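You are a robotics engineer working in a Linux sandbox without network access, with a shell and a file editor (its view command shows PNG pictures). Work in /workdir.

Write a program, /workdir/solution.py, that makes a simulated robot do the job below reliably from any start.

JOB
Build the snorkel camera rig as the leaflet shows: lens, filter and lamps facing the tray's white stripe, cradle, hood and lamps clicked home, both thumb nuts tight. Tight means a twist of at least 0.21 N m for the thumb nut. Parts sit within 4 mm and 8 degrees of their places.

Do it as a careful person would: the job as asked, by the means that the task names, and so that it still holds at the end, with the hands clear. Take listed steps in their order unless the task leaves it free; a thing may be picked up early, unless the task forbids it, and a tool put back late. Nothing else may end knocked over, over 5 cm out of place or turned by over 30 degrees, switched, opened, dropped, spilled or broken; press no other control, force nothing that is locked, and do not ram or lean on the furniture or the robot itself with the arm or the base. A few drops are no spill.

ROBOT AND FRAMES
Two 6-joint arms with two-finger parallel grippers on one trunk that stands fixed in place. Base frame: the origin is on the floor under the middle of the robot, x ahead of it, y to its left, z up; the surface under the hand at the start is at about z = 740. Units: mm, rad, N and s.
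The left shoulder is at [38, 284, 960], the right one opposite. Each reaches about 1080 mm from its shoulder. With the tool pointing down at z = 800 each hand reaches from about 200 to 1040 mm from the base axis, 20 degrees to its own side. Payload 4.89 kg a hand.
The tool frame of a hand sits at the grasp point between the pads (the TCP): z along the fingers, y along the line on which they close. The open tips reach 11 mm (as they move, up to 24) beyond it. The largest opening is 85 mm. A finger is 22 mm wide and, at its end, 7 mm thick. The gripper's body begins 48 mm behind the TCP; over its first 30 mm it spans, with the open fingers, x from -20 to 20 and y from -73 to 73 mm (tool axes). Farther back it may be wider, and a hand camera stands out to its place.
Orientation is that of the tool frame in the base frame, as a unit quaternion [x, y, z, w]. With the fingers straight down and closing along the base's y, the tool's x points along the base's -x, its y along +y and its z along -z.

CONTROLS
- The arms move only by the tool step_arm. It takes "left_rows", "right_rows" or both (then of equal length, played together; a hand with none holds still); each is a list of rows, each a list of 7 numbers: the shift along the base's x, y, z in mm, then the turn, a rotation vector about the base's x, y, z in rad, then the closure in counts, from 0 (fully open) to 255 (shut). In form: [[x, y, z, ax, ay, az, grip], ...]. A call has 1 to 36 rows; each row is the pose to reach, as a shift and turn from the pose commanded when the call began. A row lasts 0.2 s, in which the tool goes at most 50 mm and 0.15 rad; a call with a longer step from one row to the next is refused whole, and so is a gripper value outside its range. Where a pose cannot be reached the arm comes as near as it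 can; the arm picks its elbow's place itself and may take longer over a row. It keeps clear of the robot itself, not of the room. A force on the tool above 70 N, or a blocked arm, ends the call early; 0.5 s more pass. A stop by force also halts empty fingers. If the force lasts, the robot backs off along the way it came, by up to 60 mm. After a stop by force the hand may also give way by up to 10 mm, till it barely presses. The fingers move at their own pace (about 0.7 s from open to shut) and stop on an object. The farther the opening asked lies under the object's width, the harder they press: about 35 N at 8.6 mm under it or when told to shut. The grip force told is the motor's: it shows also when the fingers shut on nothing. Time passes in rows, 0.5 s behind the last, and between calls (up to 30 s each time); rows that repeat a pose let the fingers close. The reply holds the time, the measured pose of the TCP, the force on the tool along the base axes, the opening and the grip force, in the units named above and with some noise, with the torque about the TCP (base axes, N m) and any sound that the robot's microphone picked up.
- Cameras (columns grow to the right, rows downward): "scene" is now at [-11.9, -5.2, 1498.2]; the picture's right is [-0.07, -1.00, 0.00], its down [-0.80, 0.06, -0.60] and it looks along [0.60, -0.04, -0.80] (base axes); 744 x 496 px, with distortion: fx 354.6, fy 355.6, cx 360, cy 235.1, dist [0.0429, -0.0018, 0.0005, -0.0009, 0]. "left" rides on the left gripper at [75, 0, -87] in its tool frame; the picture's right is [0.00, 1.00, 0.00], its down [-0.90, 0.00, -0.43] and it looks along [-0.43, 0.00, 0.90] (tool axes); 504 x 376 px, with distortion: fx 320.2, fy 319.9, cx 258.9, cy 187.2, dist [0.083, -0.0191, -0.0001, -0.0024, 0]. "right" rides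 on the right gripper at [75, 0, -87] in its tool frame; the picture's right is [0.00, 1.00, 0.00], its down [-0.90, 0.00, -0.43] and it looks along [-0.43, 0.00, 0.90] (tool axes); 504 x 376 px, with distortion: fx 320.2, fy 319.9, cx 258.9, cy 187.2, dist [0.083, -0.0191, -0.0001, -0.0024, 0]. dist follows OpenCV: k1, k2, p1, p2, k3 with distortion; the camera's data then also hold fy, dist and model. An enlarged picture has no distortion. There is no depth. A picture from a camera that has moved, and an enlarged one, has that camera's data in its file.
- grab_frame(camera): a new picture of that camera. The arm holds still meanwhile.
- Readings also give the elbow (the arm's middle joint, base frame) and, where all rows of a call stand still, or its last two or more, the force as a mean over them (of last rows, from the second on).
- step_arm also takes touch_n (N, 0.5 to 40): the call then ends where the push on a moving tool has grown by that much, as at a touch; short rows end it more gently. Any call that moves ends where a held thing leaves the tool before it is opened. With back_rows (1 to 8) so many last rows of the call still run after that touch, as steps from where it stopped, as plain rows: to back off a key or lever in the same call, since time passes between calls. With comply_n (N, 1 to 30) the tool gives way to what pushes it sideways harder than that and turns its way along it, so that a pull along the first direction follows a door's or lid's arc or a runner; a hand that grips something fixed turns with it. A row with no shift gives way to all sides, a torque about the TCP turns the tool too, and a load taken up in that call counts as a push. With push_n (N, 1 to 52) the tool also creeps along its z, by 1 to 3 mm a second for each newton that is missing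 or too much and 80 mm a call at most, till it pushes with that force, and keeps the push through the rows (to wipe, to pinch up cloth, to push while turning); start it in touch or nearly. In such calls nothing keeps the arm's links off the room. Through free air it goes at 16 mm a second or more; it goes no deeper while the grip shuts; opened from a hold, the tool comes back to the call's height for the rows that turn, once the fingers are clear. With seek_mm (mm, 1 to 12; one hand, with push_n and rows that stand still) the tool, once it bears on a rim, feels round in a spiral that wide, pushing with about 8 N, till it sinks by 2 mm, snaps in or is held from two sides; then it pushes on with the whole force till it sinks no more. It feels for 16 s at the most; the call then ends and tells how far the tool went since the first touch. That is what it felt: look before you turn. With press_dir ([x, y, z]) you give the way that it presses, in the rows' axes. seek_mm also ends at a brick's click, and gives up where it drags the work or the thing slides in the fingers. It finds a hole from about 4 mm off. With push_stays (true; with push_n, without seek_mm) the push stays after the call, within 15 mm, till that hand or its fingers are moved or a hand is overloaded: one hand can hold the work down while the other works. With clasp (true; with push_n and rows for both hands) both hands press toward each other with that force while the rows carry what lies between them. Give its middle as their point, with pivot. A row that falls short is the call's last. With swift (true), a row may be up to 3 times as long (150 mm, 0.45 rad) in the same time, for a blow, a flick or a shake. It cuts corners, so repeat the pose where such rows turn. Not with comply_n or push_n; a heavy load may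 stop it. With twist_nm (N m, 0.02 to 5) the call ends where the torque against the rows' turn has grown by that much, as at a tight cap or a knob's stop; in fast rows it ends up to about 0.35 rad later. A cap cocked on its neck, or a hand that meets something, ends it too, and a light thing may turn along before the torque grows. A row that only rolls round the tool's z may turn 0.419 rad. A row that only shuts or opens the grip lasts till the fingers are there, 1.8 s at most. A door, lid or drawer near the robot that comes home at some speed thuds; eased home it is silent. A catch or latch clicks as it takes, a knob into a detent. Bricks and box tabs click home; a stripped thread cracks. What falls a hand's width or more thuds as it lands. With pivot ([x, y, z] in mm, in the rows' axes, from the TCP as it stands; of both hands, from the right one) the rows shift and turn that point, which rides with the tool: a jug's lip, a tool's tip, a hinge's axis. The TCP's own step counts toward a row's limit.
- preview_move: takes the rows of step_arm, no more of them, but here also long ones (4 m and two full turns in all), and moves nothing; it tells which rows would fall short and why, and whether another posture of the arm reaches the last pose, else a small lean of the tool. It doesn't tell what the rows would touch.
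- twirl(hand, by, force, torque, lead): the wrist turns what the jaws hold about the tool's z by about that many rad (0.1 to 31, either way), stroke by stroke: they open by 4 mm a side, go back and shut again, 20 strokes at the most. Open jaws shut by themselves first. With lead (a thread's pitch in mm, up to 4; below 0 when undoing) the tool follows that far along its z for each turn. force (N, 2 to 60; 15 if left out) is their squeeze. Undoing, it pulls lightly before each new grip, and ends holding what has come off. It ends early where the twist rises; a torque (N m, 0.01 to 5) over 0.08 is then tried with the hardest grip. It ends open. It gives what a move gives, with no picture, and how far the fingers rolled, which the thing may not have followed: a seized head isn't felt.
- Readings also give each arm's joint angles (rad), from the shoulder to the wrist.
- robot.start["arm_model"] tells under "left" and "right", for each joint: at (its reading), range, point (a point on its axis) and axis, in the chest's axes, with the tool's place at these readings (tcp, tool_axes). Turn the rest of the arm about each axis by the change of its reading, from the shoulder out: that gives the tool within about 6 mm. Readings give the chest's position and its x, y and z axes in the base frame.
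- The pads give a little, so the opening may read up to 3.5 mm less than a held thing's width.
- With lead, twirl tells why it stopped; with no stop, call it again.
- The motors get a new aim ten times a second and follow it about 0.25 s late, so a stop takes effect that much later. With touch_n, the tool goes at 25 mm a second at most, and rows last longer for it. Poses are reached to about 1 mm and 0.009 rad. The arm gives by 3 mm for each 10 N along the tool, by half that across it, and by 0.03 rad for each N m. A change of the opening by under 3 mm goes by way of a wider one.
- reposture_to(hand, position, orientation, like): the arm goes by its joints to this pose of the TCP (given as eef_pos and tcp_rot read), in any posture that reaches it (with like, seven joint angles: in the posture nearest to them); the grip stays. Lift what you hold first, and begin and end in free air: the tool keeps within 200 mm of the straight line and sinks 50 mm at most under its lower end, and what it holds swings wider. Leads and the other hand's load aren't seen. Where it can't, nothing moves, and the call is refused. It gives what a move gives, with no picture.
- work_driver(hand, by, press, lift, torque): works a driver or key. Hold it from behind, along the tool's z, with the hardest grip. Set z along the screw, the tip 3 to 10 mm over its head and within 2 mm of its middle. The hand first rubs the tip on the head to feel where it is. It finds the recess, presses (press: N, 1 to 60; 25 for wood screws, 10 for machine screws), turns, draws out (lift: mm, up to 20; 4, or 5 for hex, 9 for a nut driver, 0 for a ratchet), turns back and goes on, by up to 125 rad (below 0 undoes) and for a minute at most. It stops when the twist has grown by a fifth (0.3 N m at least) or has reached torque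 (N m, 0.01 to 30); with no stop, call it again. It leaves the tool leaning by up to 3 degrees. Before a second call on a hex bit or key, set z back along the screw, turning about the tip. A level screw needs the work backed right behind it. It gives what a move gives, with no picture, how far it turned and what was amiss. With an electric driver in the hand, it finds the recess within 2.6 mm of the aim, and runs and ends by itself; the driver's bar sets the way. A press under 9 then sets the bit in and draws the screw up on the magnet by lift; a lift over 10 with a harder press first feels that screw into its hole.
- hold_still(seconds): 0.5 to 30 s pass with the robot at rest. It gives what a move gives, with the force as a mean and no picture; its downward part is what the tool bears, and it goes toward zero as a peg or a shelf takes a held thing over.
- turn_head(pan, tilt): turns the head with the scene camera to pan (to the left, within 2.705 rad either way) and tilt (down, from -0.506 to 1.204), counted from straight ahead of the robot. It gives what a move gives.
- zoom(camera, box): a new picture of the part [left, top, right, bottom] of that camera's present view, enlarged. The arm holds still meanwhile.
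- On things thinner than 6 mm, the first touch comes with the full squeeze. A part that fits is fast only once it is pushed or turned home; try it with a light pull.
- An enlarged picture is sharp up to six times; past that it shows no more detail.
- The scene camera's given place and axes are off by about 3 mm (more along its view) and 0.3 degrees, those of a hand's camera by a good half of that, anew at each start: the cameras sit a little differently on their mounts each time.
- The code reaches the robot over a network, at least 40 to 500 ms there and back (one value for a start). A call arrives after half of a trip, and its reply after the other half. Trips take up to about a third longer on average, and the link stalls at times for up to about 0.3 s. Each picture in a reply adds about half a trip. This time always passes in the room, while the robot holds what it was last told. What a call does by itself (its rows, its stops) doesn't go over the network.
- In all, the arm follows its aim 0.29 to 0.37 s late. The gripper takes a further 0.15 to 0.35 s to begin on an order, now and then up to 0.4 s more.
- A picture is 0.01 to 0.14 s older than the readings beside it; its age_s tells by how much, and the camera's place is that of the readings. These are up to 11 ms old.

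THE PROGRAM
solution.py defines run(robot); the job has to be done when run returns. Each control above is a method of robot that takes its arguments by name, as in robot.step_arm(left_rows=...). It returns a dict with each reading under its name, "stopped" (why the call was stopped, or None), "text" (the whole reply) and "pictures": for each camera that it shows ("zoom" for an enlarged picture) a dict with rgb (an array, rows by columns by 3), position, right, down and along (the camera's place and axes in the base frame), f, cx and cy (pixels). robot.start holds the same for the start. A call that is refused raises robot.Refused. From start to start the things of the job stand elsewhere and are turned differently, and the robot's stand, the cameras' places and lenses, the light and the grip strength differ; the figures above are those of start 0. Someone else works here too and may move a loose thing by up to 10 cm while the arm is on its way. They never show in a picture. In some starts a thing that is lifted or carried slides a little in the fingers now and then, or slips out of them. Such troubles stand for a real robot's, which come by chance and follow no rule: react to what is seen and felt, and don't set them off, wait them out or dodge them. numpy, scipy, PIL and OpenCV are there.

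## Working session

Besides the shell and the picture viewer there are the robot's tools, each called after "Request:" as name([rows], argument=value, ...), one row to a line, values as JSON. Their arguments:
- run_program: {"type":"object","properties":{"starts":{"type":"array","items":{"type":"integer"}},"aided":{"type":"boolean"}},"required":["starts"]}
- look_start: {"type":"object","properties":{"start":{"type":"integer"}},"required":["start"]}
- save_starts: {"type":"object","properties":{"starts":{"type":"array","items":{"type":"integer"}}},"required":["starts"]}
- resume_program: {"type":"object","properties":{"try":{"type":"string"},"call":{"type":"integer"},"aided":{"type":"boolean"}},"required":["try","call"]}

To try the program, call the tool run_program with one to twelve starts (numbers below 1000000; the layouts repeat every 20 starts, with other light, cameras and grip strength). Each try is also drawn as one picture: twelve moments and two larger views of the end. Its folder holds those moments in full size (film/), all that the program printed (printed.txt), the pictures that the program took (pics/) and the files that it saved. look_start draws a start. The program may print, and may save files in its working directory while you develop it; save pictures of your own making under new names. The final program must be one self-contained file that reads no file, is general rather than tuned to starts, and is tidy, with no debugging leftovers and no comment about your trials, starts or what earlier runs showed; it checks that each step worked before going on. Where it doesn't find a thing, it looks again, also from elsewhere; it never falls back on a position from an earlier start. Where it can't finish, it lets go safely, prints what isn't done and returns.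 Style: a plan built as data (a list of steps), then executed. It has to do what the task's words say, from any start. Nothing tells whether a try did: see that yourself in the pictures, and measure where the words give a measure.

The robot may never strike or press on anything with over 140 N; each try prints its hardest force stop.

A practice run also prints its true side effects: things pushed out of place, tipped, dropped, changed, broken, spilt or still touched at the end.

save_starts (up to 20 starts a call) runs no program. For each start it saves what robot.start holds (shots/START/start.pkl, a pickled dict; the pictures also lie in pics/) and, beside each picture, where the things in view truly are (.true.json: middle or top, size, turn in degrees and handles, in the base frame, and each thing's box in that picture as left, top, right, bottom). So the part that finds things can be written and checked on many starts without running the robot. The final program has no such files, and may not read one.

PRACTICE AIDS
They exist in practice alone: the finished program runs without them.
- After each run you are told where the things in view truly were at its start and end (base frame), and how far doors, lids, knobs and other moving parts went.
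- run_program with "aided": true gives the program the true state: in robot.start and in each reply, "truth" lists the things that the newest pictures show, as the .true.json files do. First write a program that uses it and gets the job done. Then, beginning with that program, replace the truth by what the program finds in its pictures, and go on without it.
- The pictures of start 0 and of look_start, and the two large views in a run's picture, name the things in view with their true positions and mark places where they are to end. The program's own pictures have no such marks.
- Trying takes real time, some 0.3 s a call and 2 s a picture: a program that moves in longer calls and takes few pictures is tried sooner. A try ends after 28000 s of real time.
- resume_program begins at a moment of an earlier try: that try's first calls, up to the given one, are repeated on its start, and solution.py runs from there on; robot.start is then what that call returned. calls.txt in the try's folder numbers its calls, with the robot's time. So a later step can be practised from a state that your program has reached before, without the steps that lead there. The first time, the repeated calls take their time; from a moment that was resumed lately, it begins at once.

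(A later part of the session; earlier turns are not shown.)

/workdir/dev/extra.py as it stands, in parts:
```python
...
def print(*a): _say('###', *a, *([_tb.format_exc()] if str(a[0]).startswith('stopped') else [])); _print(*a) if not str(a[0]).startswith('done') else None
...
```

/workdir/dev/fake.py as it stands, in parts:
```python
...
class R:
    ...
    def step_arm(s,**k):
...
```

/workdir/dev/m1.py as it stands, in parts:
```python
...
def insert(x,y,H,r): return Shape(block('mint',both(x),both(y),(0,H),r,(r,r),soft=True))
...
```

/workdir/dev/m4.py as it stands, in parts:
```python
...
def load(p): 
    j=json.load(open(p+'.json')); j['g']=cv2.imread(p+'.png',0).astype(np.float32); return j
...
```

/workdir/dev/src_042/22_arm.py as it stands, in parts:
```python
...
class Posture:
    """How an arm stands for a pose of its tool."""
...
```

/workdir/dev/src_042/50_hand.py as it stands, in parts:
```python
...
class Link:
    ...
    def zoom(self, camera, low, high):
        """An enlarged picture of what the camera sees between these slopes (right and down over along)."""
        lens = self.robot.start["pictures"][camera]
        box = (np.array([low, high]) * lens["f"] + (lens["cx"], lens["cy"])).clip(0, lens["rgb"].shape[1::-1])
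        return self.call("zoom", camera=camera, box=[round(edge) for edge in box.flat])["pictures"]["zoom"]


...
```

```bash
cd /workdir && cat src/40_world.py
```

```text
# ----------------------------------------------------------------------------
# What is known of the table, and the room that it leaves to the arms
# ----------------------------------------------------------------------------

CLEAR = 15.0    # least gap to any thing on the way
SAG = 10.0      # more room under a load, which may slide down in the fingers
CRUISE = 85.0   # least height over the table on the way


@dataclass(eq=False)
class Thing:
    kind: str
    local: np.ndarray = None    # its pose in its carrier's frame; None while it is not found
    carrier: object = None      # the stand, the tray or a hand; None for the table
    doubt: float = 3.0          # how much extra room it is given
    studied: bool = False       # whether a close look has told which way it faces
    upset: bool = False         # whether it lies otherwise than upright on the table or in its slot
    leads: tuple = ()           # points round which to look for it, while it is in question how it lies
    last: np.ndarray = field(default_factory=lambda: np.eye(4))     # its pose when that came into question

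    @property
    def shape(self):
        return SHAPES[self.kind]

    @property
    def place(self):
        if self.carrier is None:
            return self.local
        return None if self.carrier.place is None else self.carrier.place @ self.local

    def put(self, place, carrier=None):
        self.carrier, self.local = carrier, place if carrier is None else inverse(carrier.place) @ place

    def question(self):
        if self.place is not None:
            self.last, self.leads = self.place, (apply(self.place, self.shape.middle), *self.leads)

    def lose(self):
        self.question()
        self.put(None)


class World:
    def __init__(self):
        self.level = 740.0
        self.caution = 1.0      # the share of each thing's doubt that is kept clear
        self.outline = ConvexHull(grid((450, 800), (-450, 450))).equations
        self.leaflet, self.tray, self.stand = Thing("leaflet", doubt=4), Thing("tray"), Thing("stand", doubt=0)
        loose = ["hood", "cradle", "camera"] + [kind for kind in ("lamp", "float", "grip", "weight", "nut") for _ in range(2)]
        self.things = [self.leaflet, self.tray, Thing("bar"), self.stand, *map(Thing, loose),
                       *[Thing(kind, slot, self.stand, 0) for kind, slot in SLOTS.items()]]

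    def known(self, *but):
        return [thing for thing in self.things if thing.place is not None and thing not in but]

    def carried_by(self, carrier):
        return [thing for thing in self.things if thing.carrier is carrier]

    def loose(self, kind):
        return [thing for thing in self.things if thing.kind == kind and thing.carrier is not self.tray]

    def whole(self, thing):
        """The shape of a thing with all that it carries."""
        extra = [solid.moved(part.local) for part in self.carried_by(thing) for solid in part.shape.solids]
        return Shape(*thing.shape.solids, *extra) if extra else thing.shape

    def inland(self, points):
        """How far inside the table's edge these points lie."""
        return -(points[:, :2] @ self.outline[:, :2].T + self.outline[:, 2]).max(1)

    def clearance(self, part):
        """A function that tells how far points lie, in the plane, from all but this part and from the table's edge."""
        taken = cKDTree(np.vstack([apply(thing.place, thing.shape.cloud) for thing in self.known(part)]
                                  + [lead for thing in self.things if thing is not part for lead in thing.leads])[:, :2])
        return lambda points: np.minimum(taken.query(points[:, :2])[0], self.inland(points))

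    def free_spots(self, part, count):
        """Open places on the table, those in easy reach of both hands first."""
        spots = grid(np.arange(380, 800, 30.0), np.arange(-390, 391, 30.0), [self.level])
        free = self.clearance(part)(spots)
        cost, chosen = norm(spots[:, :2] - (540, 0)) - 4 * free.clip(None, part.shape.radius + 80), []
        for _ in range(count):
            chosen.append(spots[cost.argmin()])
            cost[norm(spots - chosen[-1]) < 70] = np.inf
        return chosen

    def slots(self, part):
        """The poses that a part can have in the stand."""
        return [self.stand.place @ SLOTS[part.kind] @ pose(turn=turn * Z) for turn in (0, np.pi) if part.kind in SLOTS]

    def rests(self, part, bottom=np.inf):
        """Gives lists of poses in which a part can be left, with their carrier.

        Upright comes first, then on an end or a side, and last as it is, with what holds it reaching down to `bottom`."""
        shape, spots, clearance = part.shape, self.free_spots(part, 5), self.clearance(part)
        if part.kind == "filter":
            yield self.slots(part), self.stand
        for quarter_turns in [[0 * X], [Y], [2 * X]] if part.kind in ROUND else [[0 * X], [Y, -Y], [X, -X], [2 * X]]:
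            lying = [pose(turn=turn * np.pi / 2) @ pose(-shape.middle) for turn in quarter_turns]
            half = abs(lying[0][:3, :3]) @ shape.half
            if half[:2].min() > 0.15 * half[2]:
                yaws = [0] if part.kind in ROUND and abs(lying[0][2, 2]) > 0.5 else ALL_ROUND[::3]
                places = [pose(spot + half[2] * Z, yaw * Z) @ T for spot in spots for yaw in yaws for T in lying]
                yield [T for T in places if clearance(apply(T, shape.cloud[::7])).min() > 20], None
        foot = (*apply(part.place, shape.middle)[:2], min(shape.bottom(part.place), bottom))
        yield [shifted(part.place, spot - foot) for spot in self.free_spots(part, 9)], None


def glide(side, A, B, step=45.0, turn=0.14):
    """Poses from A (left out) to B along a straight line, turning the way that the wrist allows."""
    first, last = Posture(side, A), Posture(side, B)
    roughly = last.roll + last.swing - first.roll - first.swing
    spin = roughly + wrap(np.arctan2(*B[1::-1, 1]) - np.arctan2(*A[1::-1, 1]) - roughly)
    rest = turn_between(A, pose(turn=-spin * Z) @ B)
    count = int(max(norm(B[:3, 3] - A[:3, 3]) / step, np.hypot(abs(spin) + abs(rest[2]), norm(rest[:2])) / turn)) + 1
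    poses = []
    for share in np.arange(1, count + 1) / count:
        T = pose(turn=share * spin * Z) @ pose(turn=share * rest) @ A
        T[:3, 3] = A[:3, 3] + share * (B[:3, 3] - A[:3, 3])
        poses.append(T)
    return poses


class Space:
    """Tells where one hand can be, with the thing that it holds, if any, as (shape, pose in the tool frame)."""

    def __init__(self, side, world, *but):
        self.side, self.level, self.tray = side, world.level, world.tray
        self.clouds = [(apply(thing.place, thing.shape.cloud), world.caution * thing.doubt) for thing in world.known(*but)]
        self.lows = np.array([points.min(0) for points, _ in self.clouds]).reshape(-1, 3)
        self.highs = np.array([points.max(0) for points, _ in self.clouds]).reshape(-1, 3)

    def near(self, corners, reach):
        """The points and doubts of the things that may come within a reach of the box round these corners."""
        apart = np.maximum(self.lows - corners.max(0), corners.min(0) - self.highs).max(1)
        return [self.clouds[k] for k in np.flatnonzero(apart < reach)]

    def gap(self, shape, T):
        gaps, back = [30], inverse(T)
        for points, doubt in self.near(apply(T, shape.corners), 35):
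            local = apply(back, points)
            local = local[(abs(local - shape.middle) < shape.half + 35).all(1)]
            if len(local):
                gaps.append(shape.distance(local).min() - doubt)
        return min(gaps)

    def can_lie(self, shape, T):
        """Whether a shape with this pose is borne by the table or a thing, and not sunk into the table or the tray."""
        height = shape.bottom(T) - self.level
        sunk = height < -7 or self.tray.shape.distance(apply(inverse(self.tray.place) @ T, shape.cloud)).min() < -4.5
        return not sunk and (height < 4 or self.gap(shape, T) < 5)

    def room(self, T, opening, load=None):
        """The least gap between the hand and the things, up to 30 mm; under zero if the arm can't be there."""
        posture = Posture(self.side, T)
        if posture.spare < 0:
            return posture.spare
        gaps = [self.gap(hand_shape(round(opening)), T), apply(T, LENS_BOX.corners)[:, 2].min() - self.level - 5]
        if load:
            gaps.append(self.gap(load[0], shifted(T @ load[1], -SAG * Z)))
        for a, b, radius in posture.limbs:
            gaps.append(min(a[2], b[2]) - radius - self.level - 10)
            for points, doubt in self.near(np.array([a, b]), radius + 35):
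                out = points - a
                out -= (out @ (b - a) / norm(b - a) ** 2).clip(0, 1)[:, None] * (b - a)
                gaps.append(norm(out).min() - doubt - radius)
        return min(gaps)

    def height(self, T, opening, load=None):
        bottom = hand_shape(round(opening)).bottom(T)
        return (min(bottom, load[0].bottom(T @ load[1])) if load else bottom) - self.level

    def hover(self, T, rise, opening, load=None):
        """The lowest pose, at least that far over T, from which the hand may travel; None if there is none."""
        rise = max(rise, CRUISE - self.height(T, opening, load))
        for above in (shifted(T, (rise + more) * Z) for more in range(0, 141, 15)):
            if self.room(above, opening) < 0:
                break
            if self.room(above, opening, load) >= CLEAR:
                return above
        return None

    def effort(self, T, rise, openings, load):
        """How awkward it is to come straight down to T and to work there; infinite if it can't be done."""
        if T[2, 2] > -0.45 or self.height(T, min(openings)) < -2:
            return np.inf
        opening, room = max(openings), min(self.room(T, opening) for opening in openings)
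        above = self.hover(T, rise, opening, load) if room > 0.3 else None
        if above is None:
            return np.inf
        room = min(room, *[self.room(T + share * (above - T), opening) for share in (0.15, 0.35, 0.65)])
        spare = min(Posture(self.side, T).spare, Posture(self.side, above).spare)
        return 8 / (min(room, 25) + 3) + 25 / (spare + 10) + 0.1 * abs(Posture(self.side, T).roll) if room > 0.3 else np.inf

    def route(self, start, goal, opening, load=None):
        """The corners of a free way from start to goal."""
        ends = (start, goal)
        gap = max(min(CLEAR, *[self.room(T, opening, load) for T in ends]) - 3, 0)
        height = min(CRUISE, *[self.height(T, opening, load) for T in ends]) - 3

        def free(A, B):
            return all(self.room(T, opening, load) >= gap and self.height(T, opening, load) >= height
                       for T in glide(self.side, A, B, 25, 0.12))

        def raised(T, top, inward):
            towards = unit((BASES[self.side] - T[:3, 3]) * (1, 1, 0))
            return shifted(T, max(top - T[2, 3], 0) * Z + inward * towards)

        def at_ease(T):
            out = (wrist_of(T) - BASES[self.side]) * (1, 1, 0)
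            return shifted(T, 520 * unit(out) - out)

        ways, long_ways = [[]], []
        for inward, top in itertools.product((0, 50, 130, -80), self.level + np.array([200, 250, 300, 370])):
            A, B = (raised(T, top, inward) for T in ends)
            halfway = [frame((A[:3, 3] + B[:3, 3]) / 2, *T[:3, :3].T) for T in ends]
            ways += [[A, B], [A, *halfway, B]]
            long_ways += [[A, *map(at_ease, [A, B]), B], [A, *map(at_ease, [A, *halfway, B]), B]]
        for way in ways + long_ways:
            legs = list(zip([start, *way], [*way, goal]))
            if all(free(*leg) for leg in legs):
                return [B for A, B in legs if not (way and np.allclose(A, B))]
        raise NoWay(f"the {self.side} hand has no free way")

    def vantage(self, target, distance, yaw, tilt, opening, load=None):
        """A pose from which the hand's camera faces the target, about as asked; None if there is none."""
        changes = grid(np.radians(np.arange(-180, 180, 20)), (0, -0.25, -0.5), (0, 40, 90, 160))
        for turn, dip, farther in changes[np.argsort(abs(changes) @ (1, 1.5, 0.005), kind="stable")]:
            T = tool_pose(target, yaw + turn, max(tilt + dip, -0.7))
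            T = shifted(T, target - apply(T @ LENS_MOUNT, (distance + farther) * Z))
            if (Posture(self.side, T).spare > 15 and self.height(T, opening, load) >= CRUISE
                    and self.room(T, opening, load) >= 25):
                return T
        return None
```

```bash
cd /workdir && export OMP_NUM_THREADS=1 OPENBLAS_NUM_THREADS=1 && sed -n 215,228p runs/044_start189/calls.txt | cut -c1-400; cat > dev/s1.py <<'E'
import sys,pickle,numpy as np
sys.path.insert(0,'dev'); import build
m=build.load()
np.set_printoptions(precision=2,suppress=True,linewidth=150)
v=pickle.load(open('runs/044_start189/v0215.pkl','rb'))
T=v['tool']; print(T); print(v['outline'], v['level'])
for z in (1005,960,917,884,860,839):
    U=T.copy();U[2,3]=z; p=m.Posture('right',U)
    print(z,'swing %.2f roll %.2f spare %.0f'%(p.swing,p.roll,p.spare))
    for l in p.limbs: print('   ',l)
    print('   sh',p.shoulder[2])
for t in v['things']: print(t[0],None if t[1] is None else t[1][:3,3])
E
python dev/s1.py; grep -n "shoulder" src/*.py
```

```text
215 429.9 s zoom
216 431.3 s step_arm
217 433.2 s step_arm
218 434.4 s step_arm
219 436.0 s step_arm
220 447.9 s step_arm
221 450.4 s step_arm
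222 454.1 s step_arm
223 455.6 s step_arm
224 457.6 s step_arm
225 459.6 s step_arm
226 462.5 s step_arm
227 462.8 s zoom
228 466.8 s step_arm
[[  -0.61   -0.62    0.49  525.96]
 [  -0.49    0.78    0.39  120.01]
 [  -0.62   -0.     -0.78 1004.51]
 [   0.      0.      0.      1.  ]]
[[   -0.76     0.65   -28.19]
 [    1.       0.   -1065.08]
 [    1.       0.01 -1068.13]
 [   -0.77    -0.64   -16.79]
 [   -0.78    -0.62    -9.15]
 [    0.3     -0.95  -894.92]
 [   -0.       1.    -639.17]
 [   -0.       1.    -639.13]
 [   -0.01     1.    -634.52]
 [   -0.       1.    -637.96]
 [    0.03     1.    -667.36]
 [    0.17     0.98  -810.76]
 [    0.67     0.74 -1181.04]
 [    0.28     0.96  -911.71]
 [   -1.      -0.     258.67]
 [   -1.      -0.01   259.62]
 [   -1.      -0.01   259.28]
 [   -1.      -0.01   259.64]
 [    0.01    -1.    -616.86]
 [    0.06    -1.    -661.5 ]
 [   -0.38    -0.93  -381.94]
 [    0.01    -1.    -611.68]
 [    0.01    -1.    -612.58]
 [    0.01    -1.    -612.48]] 740.0553508565075
1005 swing 0.67 roll -0.00 spare 156
    (array([ 173.86, -320.77, 1357.32]), array([ 425.18, -121.47, 1131.97]), 55)
    (array([ 437.61, -137.14, 1131.97]), array([ 346.27,  -21.96, 1131.97]), 50)
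    (array([ 330.95,  -34.11, 1116.4 ]), array([ 407.56,   26.64, 1194.28]), 50)
    (array([ 395.32,   17.  , 1213.83]), array([ 432.02,   45.93, 1155.17]), 48)
   sh (array([ -25.75, -311.87,  960.  ]), array([  92.47, -218.13, 1357.32]), 75)
960 swing 0.67 roll -0.00 spare 156
    (array([ 194.75, -304.21, 1346.14]), array([ 425.18, -121.47, 1086.97]), 55)
    (array([ 437.61, -137.14, 1086.97]), array([ 346.27,  -21.96, 1086.97]), 50)
    (array([ 330.95,  -34.11, 1071.4 ]), array([ 407.56,   26.64, 1149.28]), 50)
    (array([ 395.32,   17.  , 1168.83]), array([ 432.02,   45.93, 1110.17]), 48)
   sh (array([ -25.75, -311.87,  960.  ]), array([ 113.35, -201.56, 1346.14]), 75)
917 swing 0.67 roll -0.00 spare 156
    (array([ 216.78, -286.73, 1331.93]), array([ 425.18, -121.47, 1043.97]), 55)
    (array([ 437.61, -137.14, 1043.97]), array([ 346.27,  -21.96, 1043.97]), 50)
    (array([ 330.95,  -34.11, 1028.4 ]), array([ 407.56,   26.64, 1106.28]), 50)
    (array([ 395.32,   17.  , 1125.83]), array([ 432.02,   45.93, 1067.17]), 48)
   sh (array([ -25.75, -311.87,  960.  ]), array([ 135.39, -184.09, 1331.93]), 75)
884 swing 0.67 roll -0.00 spare 156
    (array([ 234.62, -272.59, 1318.4 ]), array([ 425.18, -121.47, 1010.97]), 55)
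    (array([ 437.61, -137.14, 1010.97]), array([ 346.27,  -21.96, 1010.97]), 50)
    (array([330.95, -34.11, 995.4 ]), array([ 407.56,   26.64, 1073.28]), 50)
    (array([ 395.32,   17.  , 1092.83]), array([ 432.02,   45.93, 1034.17]), 48)
   sh (array([ -25.75, -311.87,  960.  ]), array([ 153.22, -169.94, 1318.4 ]), 75)
860 swing 0.67 roll -0.00 spare 156
    (array([ 247.87, -262.08, 1307.05]), array([ 425.18, -121.47,  986.97]), 55)
    (array([ 437.61, -137.14,  986.97]), array([346.27, -21.96, 986.97]), 50)
    (array([330.95, -34.11, 971.4 ]), array([ 407.56,   26.64, 1049.28]), 50)
    (array([ 395.32,   17.  , 1068.83]), array([ 432.02,   45.93, 1010.17]), 48)
   sh (array([ -25.75, -311.87,  960.  ]), array([ 166.47, -159.44, 1307.05]), 75)
839 swing 0.67 roll -0.00 spare 156
    (array([ 259.51, -252.85, 1296.05]), array([ 425.18, -121.47,  965.97]), 55)
    (array([ 437.61, -137.14,  965.97]), array([346.27, -21.96, 965.97]), 50)
    (array([330.95, -34.11, 950.4 ]), array([ 407.56,   26.64, 1028.28]), 50)
    (array([ 395.32,   17.  , 1047.83]), array([432.02,  45.93, 989.17]), 48)
   sh (array([ -25.75, -311.87,  960.  ]), array([ 178.11, -150.21, 1296.05]), 75)
leaflet [909.31  63.15 740.06]
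tray [484.79  15.54 740.06]
bar [731.76 -14.22 740.06]
stand [756.6  373.3  740.06]
hood [484.79  15.54 764.06]
cradle [484.79  15.54 754.06]
camera [482.37   9.5  764.06]
lamp [ 639.16 -135.5   740.06]
lamp [662.57 415.58 740.06]
float [ 511.66 -207.5   740.06]
float [645.26  42.49 740.06]
grip [532.46 125.61 933.42]
grip [ 776.02 -205.51  740.06]
weight [440.92 -94.   754.06]
weight [528.66 125.08 754.06]
nut [ 662.59 -450.98  740.06]
nut [ 849.08 -348.69  740.06]
filter [506.9   -0.26 769.86]
insert [496.8   45.52 764.06]
src/22_arm.py:34:        self.shoulder = [(base - 170 * Z, base + 30 * Z, 80), (base, base + 138 * inward, 80),
src/60_sight.py:60:            colours.open[view.shadow(posture.shoulder + posture.limbs)] = 0
src/80_plan.py:9:POST_RIMS = (POST_TOP, 136.0)   # the post's end, and the shoulder under its thread
```

View /workdir/runs/044_start189/film.png

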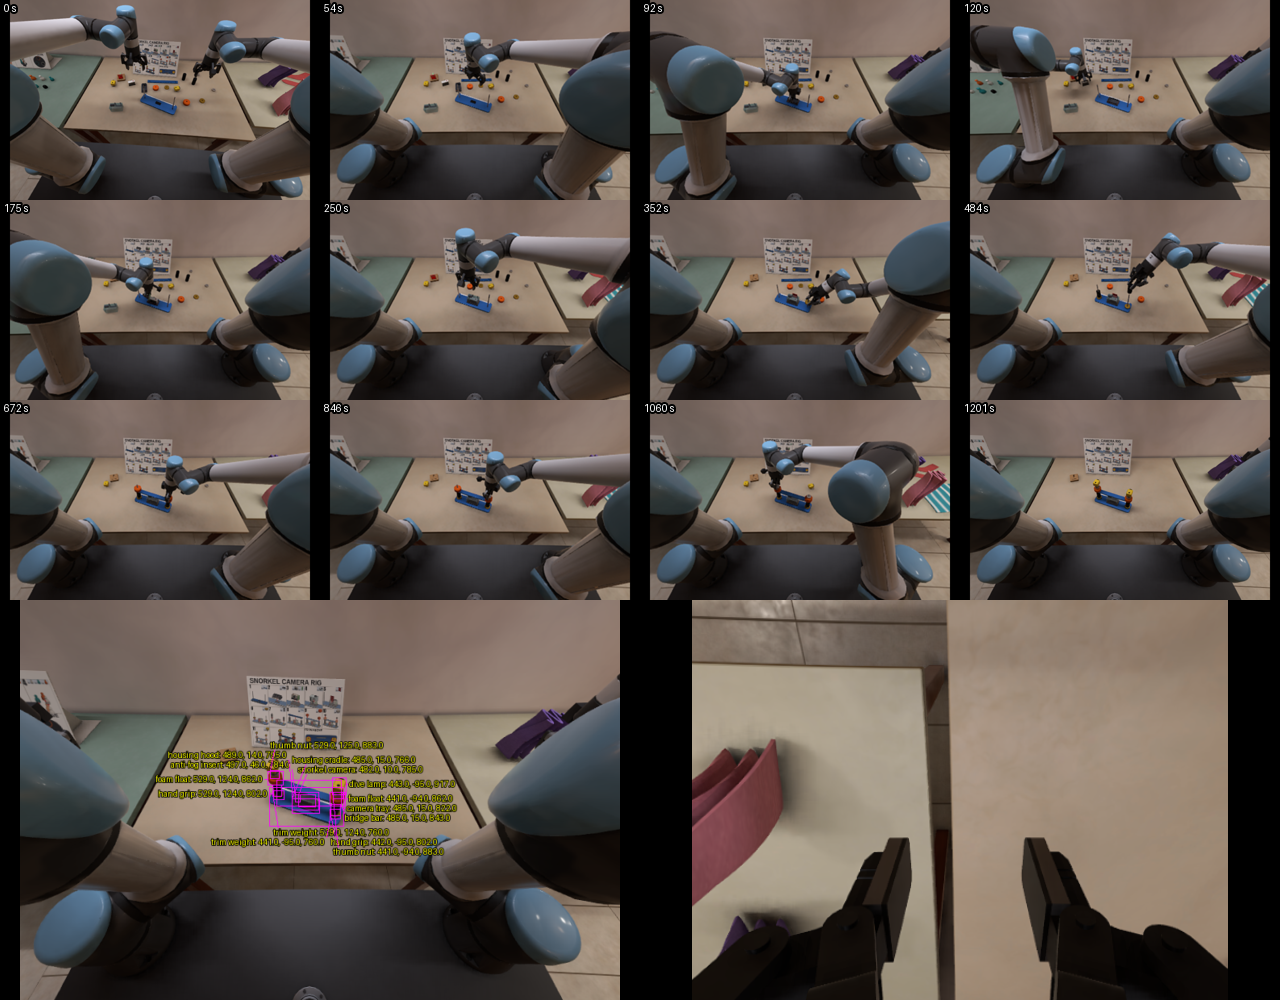

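```bash
cd /workdir && cat > solution.py <<'E'
import numpy as np
from PIL import Image
def run(robot):
    s=robot.start
    print(s['text'])
    g=255
    def pic(n):
        Image.fromarray(robot.zoom(camera='scene',box=[200,60,620,340])['pictures']['zoom']['rgb']).save('a%s.png'%n)
    pic(0)
    for k in range(4):
        r=robot.step_arm(right_rows=[[0,0,-5*i,0,0,0,g] for i in range(1,5)],touch_n=5)
        print([l for l in r['text'].split('\n') if not l.startswith(('left','chest','head'))])
        pic(k+1)
E
```

```text
(no output)
```

Request:
resume_program(try="044_start189", call=220, aided=true)

```text
start 189: the program ran to its end; ended at 456 s after 9 calls; force stops 0; side effects: rig grip1 is still touched; picture: runs/045_start189/film.png
truly, at the start (base frame, mm): camera tray middle [487.0, 13.0, 822.0], turned 68.0 degrees; snorkel camera middle [685.0, 259.0, 761.0], turned 112.0 degrees; dive filter middle [735.0, 367.0, 775.0], turned -75.0 degrees; bridge bar middle [732.0, -16.0, 745.0], turned -89.0 degrees; trim weight middle [664.0, -54.0, 746.0], turned 107.0 degrees; hand grip middle [776.0, -208.0, 776.0], turned -162.0 degrees; foam float middle [646.0, 42.0, 754.0], turned -102.0 degrees; trim weight middle [541.0, -337.0, 746.0], turned 59.0 degrees; hand grip middle [726.0, -292.0, 776.0], turned -59.0 degrees; foam float middle [511.0, -208.0, 754.0], turned -14.0 degrees; housing cradle middle [644.0, 142.0, 752.0], turned 8.0 degrees; housing hood middle [428.0, 322.0, 771.0], turned 97.0 degrees; thumb nut middle [850.0, -352.0, 747.0], turned -72.0 degrees; dive lamp middle [640.0, -139.0, 761.0], turned 20.0 degrees; thumb nut middle [661.0, -454.0, 747.0], turned -75.0 degrees; dive lamp middle [667.0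, 416.0, 761.0], turned 94.0 degrees
truly, at the end (base frame, mm): camera tray middle [486.0, 15.0, 822.0], turned 68.0 degrees; snorkel camera middle [484.0, 9.0, 785.0], turned 68.0 degrees; anti-fog insert middle [499.0, 45.0, 784.0], turned 68.0 degrees; dive filter middle [509.0, -1.0, 799.0], turned 68.0 degrees; bridge bar middle [732.0, -16.0, 745.0], turned -89.0 degrees; trim weight middle [530.0, 124.0, 760.0], turned 39.0 degrees; hand grip middle [776.0, -208.0, 776.0], turned -162.0 degrees; foam float middle [646.0, 42.0, 754.0], turned -102.0 degrees; trim weight middle [443.0, -95.0, 760.0], turned -175.0 degrees; hand grip middle [531.0, 124.0, 858.0], turned -22.0 degrees; foam float middle [511.0, -208.0, 754.0], turned -14.0 degrees; housing cradle middle [486.0, 15.0, 766.0], turned 68.0 degrees; housing hood middle [490.0, 13.0, 795.0], turned 68.0 degrees; thumb nut middle [850.0, -352.0, 747.0], turned -72.0 degrees; dive lamp middle [640.0, -139.0, 761.0], turned 20.0 degrees; dive lamp middle [667.0, 416.0, 761.0], turned 94.0 degrees
he first touch: [2.6, 0.3, -59.2]
chest position: [-0.1, -0.0, 960.1]
chest axes: [[1.0, 0.0, 0.0001], [0.0, 1.0, 0.0], [-0.0001, 0.0, 1.0]]
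head pan, tilt: [0.002, 0.922]
['clock: 449.9', 'right_eef_pos: [523.5, 118.7, 911.8]', 'right_tcp_rot: [-0.309, 0.894, 0.105, 0.306]', 'right_ft_force: [-0.3, -0.4, -1.7]', 'right_ft_torque: [0.05, -0.05, 0.01]', 'right_gripper_width: 29.0', 'right_grip_force: 43.4', 'right_joint angles: [0.672, 0.508, 0.0, 1.895, 3.061, 1.576, 0.005]', 'right_elbow: [218.7, -284.6, 1331.7]', "right joints allow a turn about the tool's z of: [2.967, -2.967]", "stopped in row 3 (right hand): the force on the tool changed by as much as was asked; the commanded pose now lies on the row's line, as far along as the tool got"]
['clock: 452.3', 'right_eef_pos: [523.3, 118.4, 893.7]', 'right_tcp_rot: [-0.309, 0.894, 0.106, 0.307]', 'right_ft_force: [-0.9, -0.1, -4.3]', 'right_ft_torque: [0.03, -0.08, 0.04]', 'right_gripper_width: 29.0', 'right_grip_force: 44.0', 'right_joint angles: [0.672, 0.541, 0.0, 1.904, 3.107, 1.576, 0.003]', 'right_elbow: [227.2, -278.9, 1325.2]', "right joints allow a turn about the tool's z of: [2.967, -2.967]", "stopped in row 4 (right hand): the force on the tool changed by as much as was asked; the commanded pose now lies on the row's line, as far along as the tool got"]
['clock: 454.0', 'right_eef_pos: [523.2, 118.3, 893.9]', 'right_tcp_rot: [-0.309, 0.894, 0.105, 0.306]', 'right_ft_force: [-0.9, -0.7, -1.9]', 'right_ft_torque: [0.02, -0.05, 0.01]', 'right_gripper_width: 29.0', 'right_grip_force: 43.8', 'right_joint angles: [0.672, 0.541, 0.0, 1.904, 3.105, 1.576, 0.005]', 'right_elbow: [227.2, -278.9, 1325.2]', "right joints allow a turn about the tool's z of: [2.967, -2.967]", "stopped in row 2 (right hand): the force on the tool changed by as much as was asked; the commanded pose now lies on the row's line, as far along as the tool got"]
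['clock: 455.8', 'right_eef_pos: [523.2, 118.3, 894.1]', 'right_tcp_rot: [-0.309, 0.894, 0.105, 0.306]', 'right_ft_force: [-1.6, -0.1, -0.8]', 'right_ft_torque: [-0.02, 0.03, 0.04]', 'right_gripper_width: 29.0', 'right_grip_force: 43.3', 'right_joint angles: [0.672, 0.539, 0.0, 1.904, 3.105, 1.576, 0.005]', 'right_elbow: [228.8, -278.1, 1323.0]', "right joints allow a turn about the tool's z of: [2.967, -2.967]", "stopped in row 2 (right hand): the force on the tool changed by as much as was asked; the commanded pose now lies on the row's line, as far along as the tool got"]
```

```bash
cd /workdir && python - <<'E'
import pickle,pprint
s=pickle.load(open('shots/0/start.pkl','rb'))
pprint.pprint(s['arm_model']['right'],width=180)
E
python - <<'E'
from PIL import Image
ims=[Image.open('/workdir/runs/045_start189/a%d.png'%k) for k in (0,4)]
print(ims[0].size)
W,H=ims[0].size
o=Image.new('RGB',(2*W,H)); [o.paste(i,(k*W,0)) for k,i in enumerate(ims)]; o.save('/workdir/pics/q5.png')
E
```

```text
{'at': [-0.03142, 0.39654, 0.0, 1.44042, 1.83713, 1.57097, -0.03194],
 'axis': [[0.0, 0.0, 1.0], [0.0315, 0.9995, 0.0], [0.0, 0.0, 0.0], [0.0315, 0.9995, 0.0], [-0.0315, -0.9995, 0.0], [-0.9995, 0.0315, -0.0001], [0.0001, -0.0002, -1.0]],
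 'point': [[60.0, -420.0, 0.0], [64.4, -282.1, 0.0], [64.4, -282.1, 0.0], [224.3, -418.2, 392.0], [602.3, -430.1, 288.9], [606.3, -303.1, 288.9], [706.2, -306.3, 188.9]],
 'range': [[-2.96706, 2.96706], [-1.65806, 1.95477], [0.0, 0.0], [0.03491, 2.86234], [-1.15192, 4.76475], [-2.96706, 2.96706], [-3.05433, 3.05433]],
 'slides': [False, False, False, False, False, False, False],
 'tcp': [706.2, -306.3, 46.9],
 'tool_axes': [[-1.0, -0.0004, -0.0001], [-0.0004, 1.0, -0.0002], [0.0001, -0.0002, -1.0]]}
(744, 500)
```

View /workdir/pics/q5.png

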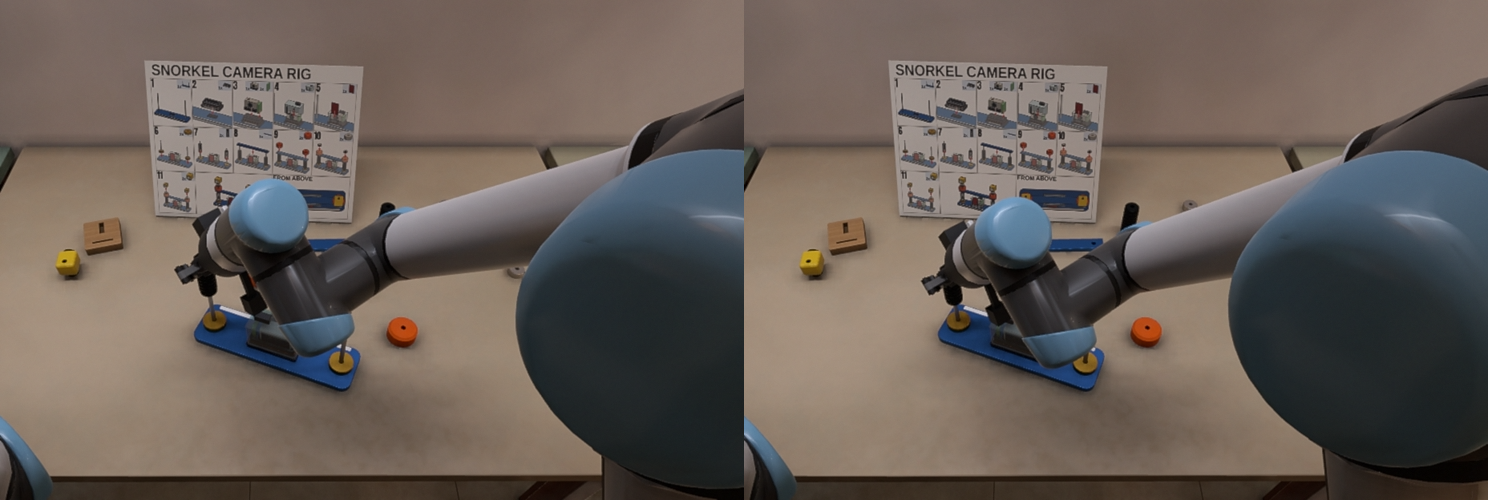

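```bash
cd /workdir && export OMP_NUM_THREADS=1 OPENBLAS_NUM_THREADS=1 && sed -n 1,130p src/60_sight.py; cat dev/fake.py; nproc
```

```text
# ----------------------------------------------------------------------------
# Looking
# ----------------------------------------------------------------------------

LEVEL_MOVE = np.array([1, 1, 0, 0, 0, 0.02])
SLIDE = frame((0, 0, 0), Z, X, Y)   # the pads' plane, as the xy-plane of a frame in the tool
MOUNT_DOUBT = [2, 2, 2, 0.004, 0.004, 0.004]
POSTURE_DOUBT = [0.3, 0.3, 0.3, 0.0015, 0.0015, 0.0015]    # how far an arm stands off its readings


class Sight:
    def __init__(self, link, world, hands):
        self.link, self.world, self.hands = link, world, hands
        self.scene_mount = np.eye(4)
        self.table_colour = {}

    def colours(self, camera, view, others, wholly=True):
        """The view's colours, less the pixels of the robot and of these other things."""
        view.blockers = [(thing.shape, thing.place) for thing in others]
        uv = grid(*[np.linspace(0, n - 1, 40) for n in view.size])
        points = view.at_height(uv, self.world.level)
        bare = (self.world.inland(points) > 10) & ~view.blocked(points)
        if bare.sum() > 150 or camera not in self.table_colour:
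            self.table_colour[camera] = np.median(np.log(sample(view.rgb, uv[bare] if bare.any() else uv) + 12), 0)
        colours = Colours(view, self.table_colour[camera])
        for shape, T in view.fixtures + view.blockers:
            colours.cover(shape, T, wholly)
        return colours

    def over_table(self, view):
        """A mask of the pixels that have the table behind them."""
        pixels = grid(*[np.arange(n) for n in view.size])
        return (self.world.inland(view.at_height(pixels, self.world.level)) > -25).reshape(view.size).T

    def search(self, colours, thing, shape):
        """Where a thing stands, anywhere on the table in this view; None if it doesn't show."""
        if thing is self.world.leaflet:
            foot = colours.foot_of_print(self.world.level)
            facing = pose(foot, -np.pi / 2 * Z) @ pose(-shape.low[1] * Y)
            return best(colours.judge(shape, [trace(colours.view, shape, facing, 70, 0.5)]))
        turn = 0 if thing.kind in ROUND else np.pi
        judged = []
        for spot in colours.spots(shape, self.world.level + shape.middle[2], 4 if turn else 8):
            T = pose((*spot[:2], self.world.level))
            if self.world.inland(T[None, :3, 3])[0] > -10:
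                judged += colours.judge(shape, colours.guesses(shape, T, max(12, 0.6 * shape.radius), turn))
        return best(judged)

    def survey(self):
        """Finds all that stands on the table with the scene camera; gives its view."""
        world = self.world
        for hand in self.hands:
            hand.park()
        self.link.call("turn_head", pan=0.0, tilt=0.92)
        quarters = itertools.product([(-0.8, 0.02), (-0.02, 0.8)], [(-0.55, 0.0), (-0.04, 0.51)])
        view = View(stitch([self.link.zoom("scene", *zip(*quarter)) for quarter in quarters]), self.scene_mount)
        colours = self.colours("scene", view, [])
        for hand in self.hands:
            posture = Posture(hand.side, hand.place)
            colours.open[view.shadow(posture.shoulder + posture.limbs)] = 0
        rim = colours.rim_of_table()
        world.outline = ConvexHull(view.at_height(rim, world.level)[:, :2]).equations
        table = cv2.fillConvexPoly(np.zeros_like(colours.open), rim, 1)

        shapes = {thing: world.whole(thing) for thing in world.carried_by(None)}
        before = {thing: thing.place for thing in shapes}
        for stayed in (True, False, False):
            for thing, shape in list(shapes.items()):
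                if not stayed:
                    thing.put(self.search(colours, thing, shape))
                    thing.studied = thing.upset = False
                elif thing.place is not None and not thing.upset:
                    thing.put(best(colours.judge(shape, [thing.place])))
                if thing.place is not None:
                    colours.cover(shape, thing.place)
                    view.blockers.append((shapes.pop(thing), thing.place))
                    if thing.leads or thing.upset:
                        thing.question()
                if thing is world.leaflet and (thing.place is not None or not stayed):
                    colours.open &= table
        for thing, shape in shapes.items():
            thing.leads = (*colours.spots(shape, world.level + 15, 3), *thing.leads)
            thing.put(before[thing])
            thing.question()
        for thing in (world.leaflet, world.tray, world.stand):
            if thing in shapes:
                self.find_standing(thing)
        return view

    def sweep(self, thing):
        """Gives the colours of views of the hands' cameras, all over the table."""
        targets = grid(np.arange(340, 1100, 230.0), np.arange(-690, 700, 230.0), [self.world.level])
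        targets = targets[self.world.inland(targets) > -80]
        for target in sorted(targets, key=lambda target: (target[1] > 0, target[0], abs(target[1]))):
            hand = self.nearer_hand(pose(target))
            if self.face(hand, target, 460, Posture(hand.side, tool_pose(target, 0)).swing, -0.1):
                yield self.colours(hand.side, hand.look(), self.world.known(thing, *self.world.carried_by(thing)))

    def find_standing(self, thing):
        """Looks all over the table for the leaflet, the tray or the stand."""
        places = (self.search(colours, thing, self.world.whole(thing)) for colours in self.sweep(thing))
        thing.put(next((place for place in places if place is not None), thing.place))
        thing.leads = ()
        if thing.place is None:
            raise Trouble(f"no {thing.kind} is to be seen")

    def find_part(self, part, seats):
        """Looks for a part that may lie anyhow, or have one of these poses: by its leads, then all over the table."""
        more = (spot for colours in self.sweep(part) for spot in colours.spots(part.shape, self.world.level + 15, 1))
        middles, tried = [apply(seat, part.shape.middle) for seat in seats], []
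        likely = [middle for middle in middles if any(norm((middle - lead)[:2]) < 15 for lead in part.leads)]
        for lead in itertools.chain(likely, part.leads, more):
            if self.world.inland(lead[None])[0] > -100 and all(norm(lead - other) > 50 for other in tried):
                tried.append(lead)
                if self.inspect(part, lead, seats):
                    middle = apply(part.place, part.shape.middle)
                    if norm(middle - lead) < 80 or self.inspect(part, middle, seats):
                        part.leads = ()
                        return
                    part.put(None)
        raise Trouble(f"no {part.kind} is to be seen")

    def inspect(self, part, target, seats):
        """Looks for a part round the target, from three sides; tells whether it is there."""
        world, shape, hand = self.world, part.shape, self.nearer_hand(pose(target))
        hand.opening, swing = 85.0, Posture(hand.side, tool_pose(target, 0)).swing
        seen = [self.colours(hand.side, hand.look(), world.known(part), wholly=False) for turn in (-1.7, 0, 1.7)
                if self.face(hand, target, 230 + shape.radius, swing + turn, -0.05)]
        for colours in seen:
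            colours.open &= self.over_table(colours.view)
"""kinematic dry run of the whole plan with stubbed sight"""
import sys,time,pickle; sys.path.insert(0,'/workdir/dev')
import build,numpy as np
from scipy.spatial.transform import Rotation as Ro
m=build.load('99')
class R:
    class Refused(Exception): pass
    def __init__(s,i):
        s.start=pickle.load(open(f'/workdir/shots/{i}/start.pkl','rb')); s.t=0; s.calls=0
        s.T={k:m.pose(s.start[k+'_eef_pos'],Ro.from_quat(s.start[k+'_tcp_rot']).as_rotvec()) for k in m.SIDES}; s.w={k:85 for k in m.SIDES}
    def reply(s,**k):
        s.calls+=1; d=dict(stopped=None); d.update(k)
        for h in m.SIDES: d.update({h+'_ft_force':[0,0,0],h+'_eef_pos':s.T[h][:3,3].tolist(),h+'_tcp_rot':Ro.from_matrix(s.T[h][:3,:3]).as_quat(),h+'_gripper_width':s.w[h]})
        return d
    def step_arm(s,**k):
        h='left' if 'left_rows' in k else 'right'; rows=k[h+'_rows']; T0=s.T[h]; hand=[x for x in s.B.hands if x.side==h][0]; assert len(rows)<=36
        s.t+=.8; prev=T0
        for r in rows:
            T=m.pose(turn=r[3:6])@T0; T[:3,3]=T0[:3,3]+r[:3]
            d=m.norm(T[:3,3]-prev[:3,3]); assert d<=50 and m.norm(m.turn_between(prev,T))<=.15,(d,m.norm(m.turn_between(prev,T)))
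            assert m.Posture(h,T).spare>-3 and abs(m.Posture(h,T).roll-m.Posture(h,prev).roll)<1
            s.t+=max(.2,d/25 if 'touch_n' in k else 0); prev=T
            s.T[h]=T
            if hand.held and 'touch_n' in k:
                z=(T@hand.held.local)[2,3]-s.floor
                if z<0: T[2,3]-=z; return s.reply(stopped='touch',heard='snap')
        s.w[h]=85*(1-r[6]/255) if r[6]<255 else s.next_w
        return s.reply()
    def twirl(s,**k): s.t+=160; return s.reply(stopped='torque')
def dry(i,world=None,verbose=True):
    r=R(i%20); B=r.B=m.Builder(r); S=B.sight; out=[]
    things,outline=world or pickle.load(open(f'/workdir/dev/world{i}.pkl','rb'))
    def survey():
        for h in B.hands: h.park()
        for t,(k,T) in zip(B.world.things,things):
            if t.carrier is None and t.local is None: t.local=T
        B.world.outline=outline
    def calibrate(scene):
        tray=B.world.tray; n=0
        for hand in B.hands:
            for yaw,tilt,distance in ((-1.9,.1,280),(0,-.35,330),(1.9,.1,280)):
                n+=S.face(hand,tray.place[:3,3]+50*m.Z,distance,m.Posture(hand.side,m.tool_pose(tray.place[:3,3],0)).swing+yaw,tilt)
        tray.doubt=0
        if n<6: out.append('CAL%d'%n)
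    def measure_tray(hand):
        hand.look=lambda *a:None; S.refit=lambda v,t,*a:(t.place,1); m.Sight.measure_tray(S,hand)
    S.survey=survey; S.calibrate=calibrate; S.locate=lambda *a:None; S.confirm=lambda *a:None; S.locate_part=lambda *a:None; S.measure_hold=lambda *a:True; S.measure_tray=measure_tray; S.is_seated=lambda *a:True; S.aim=lambda *a:B.world.tray.place
    ol=S.outlook
    def ol2(h,t,T):
        P=ol(h,t,T)
        if P is not T or not S.in_view(T,t): out.append('[OUTLOOK %s %s]'%(t.kind,P is not T))
        return P
    S.outlook=ol2
    pick,seat,sd=B.pick,B.seat,B.set_down
    def pick2(part,c):
        r.next_w=c.grasp.width; out.append('%s:%s%d/%.0f'%(part.kind[:3],c.hand.side[0],round(np.degrees(np.arcsin(c.grasp.tool[2,0]))),c.effort)); pick(part,c)
    def seat2(h,step,s_): r.floor=740+s_[2]+7.4*(step.kind=='nut'); seat(h,step,s_)
    def sd2(h,p,c): r.floor=740; out.append('RELAY'); sd(h,p,c)
    B.pick,B.seat,B.set_down=pick2,seat2,sd2
    m.print=lambda *a:out.append('['+' '.join(a)+']') if not a[0].startswith('done') else 0
    t0=time.time()
    try:
        B.prepare()
        for st in m.PLAN: B.do(st)
    except (m.Trouble,m.Stuck) as e: out.append('FAIL %s'%e)
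    B.withdraw()
    o=[x for k,x in enumerate(out) if x not in out[max(0,k-1):k] or x[0]!='[']
    print(i,' '.join(o if verbose else [x for k,x in enumerate(o) if x[0] in '[FCR' or o[k+1:k+2]==['RELAY']])[:900],'| sim %.0f s, %d calls, cpu %.0f s'%(r.t,r.calls,time.time()-t0),flush=True)
if __name__=='__main__':
    for i in eval(sys.argv[1]): dry(i,verbose=len(sys.argv)<3)
1
```

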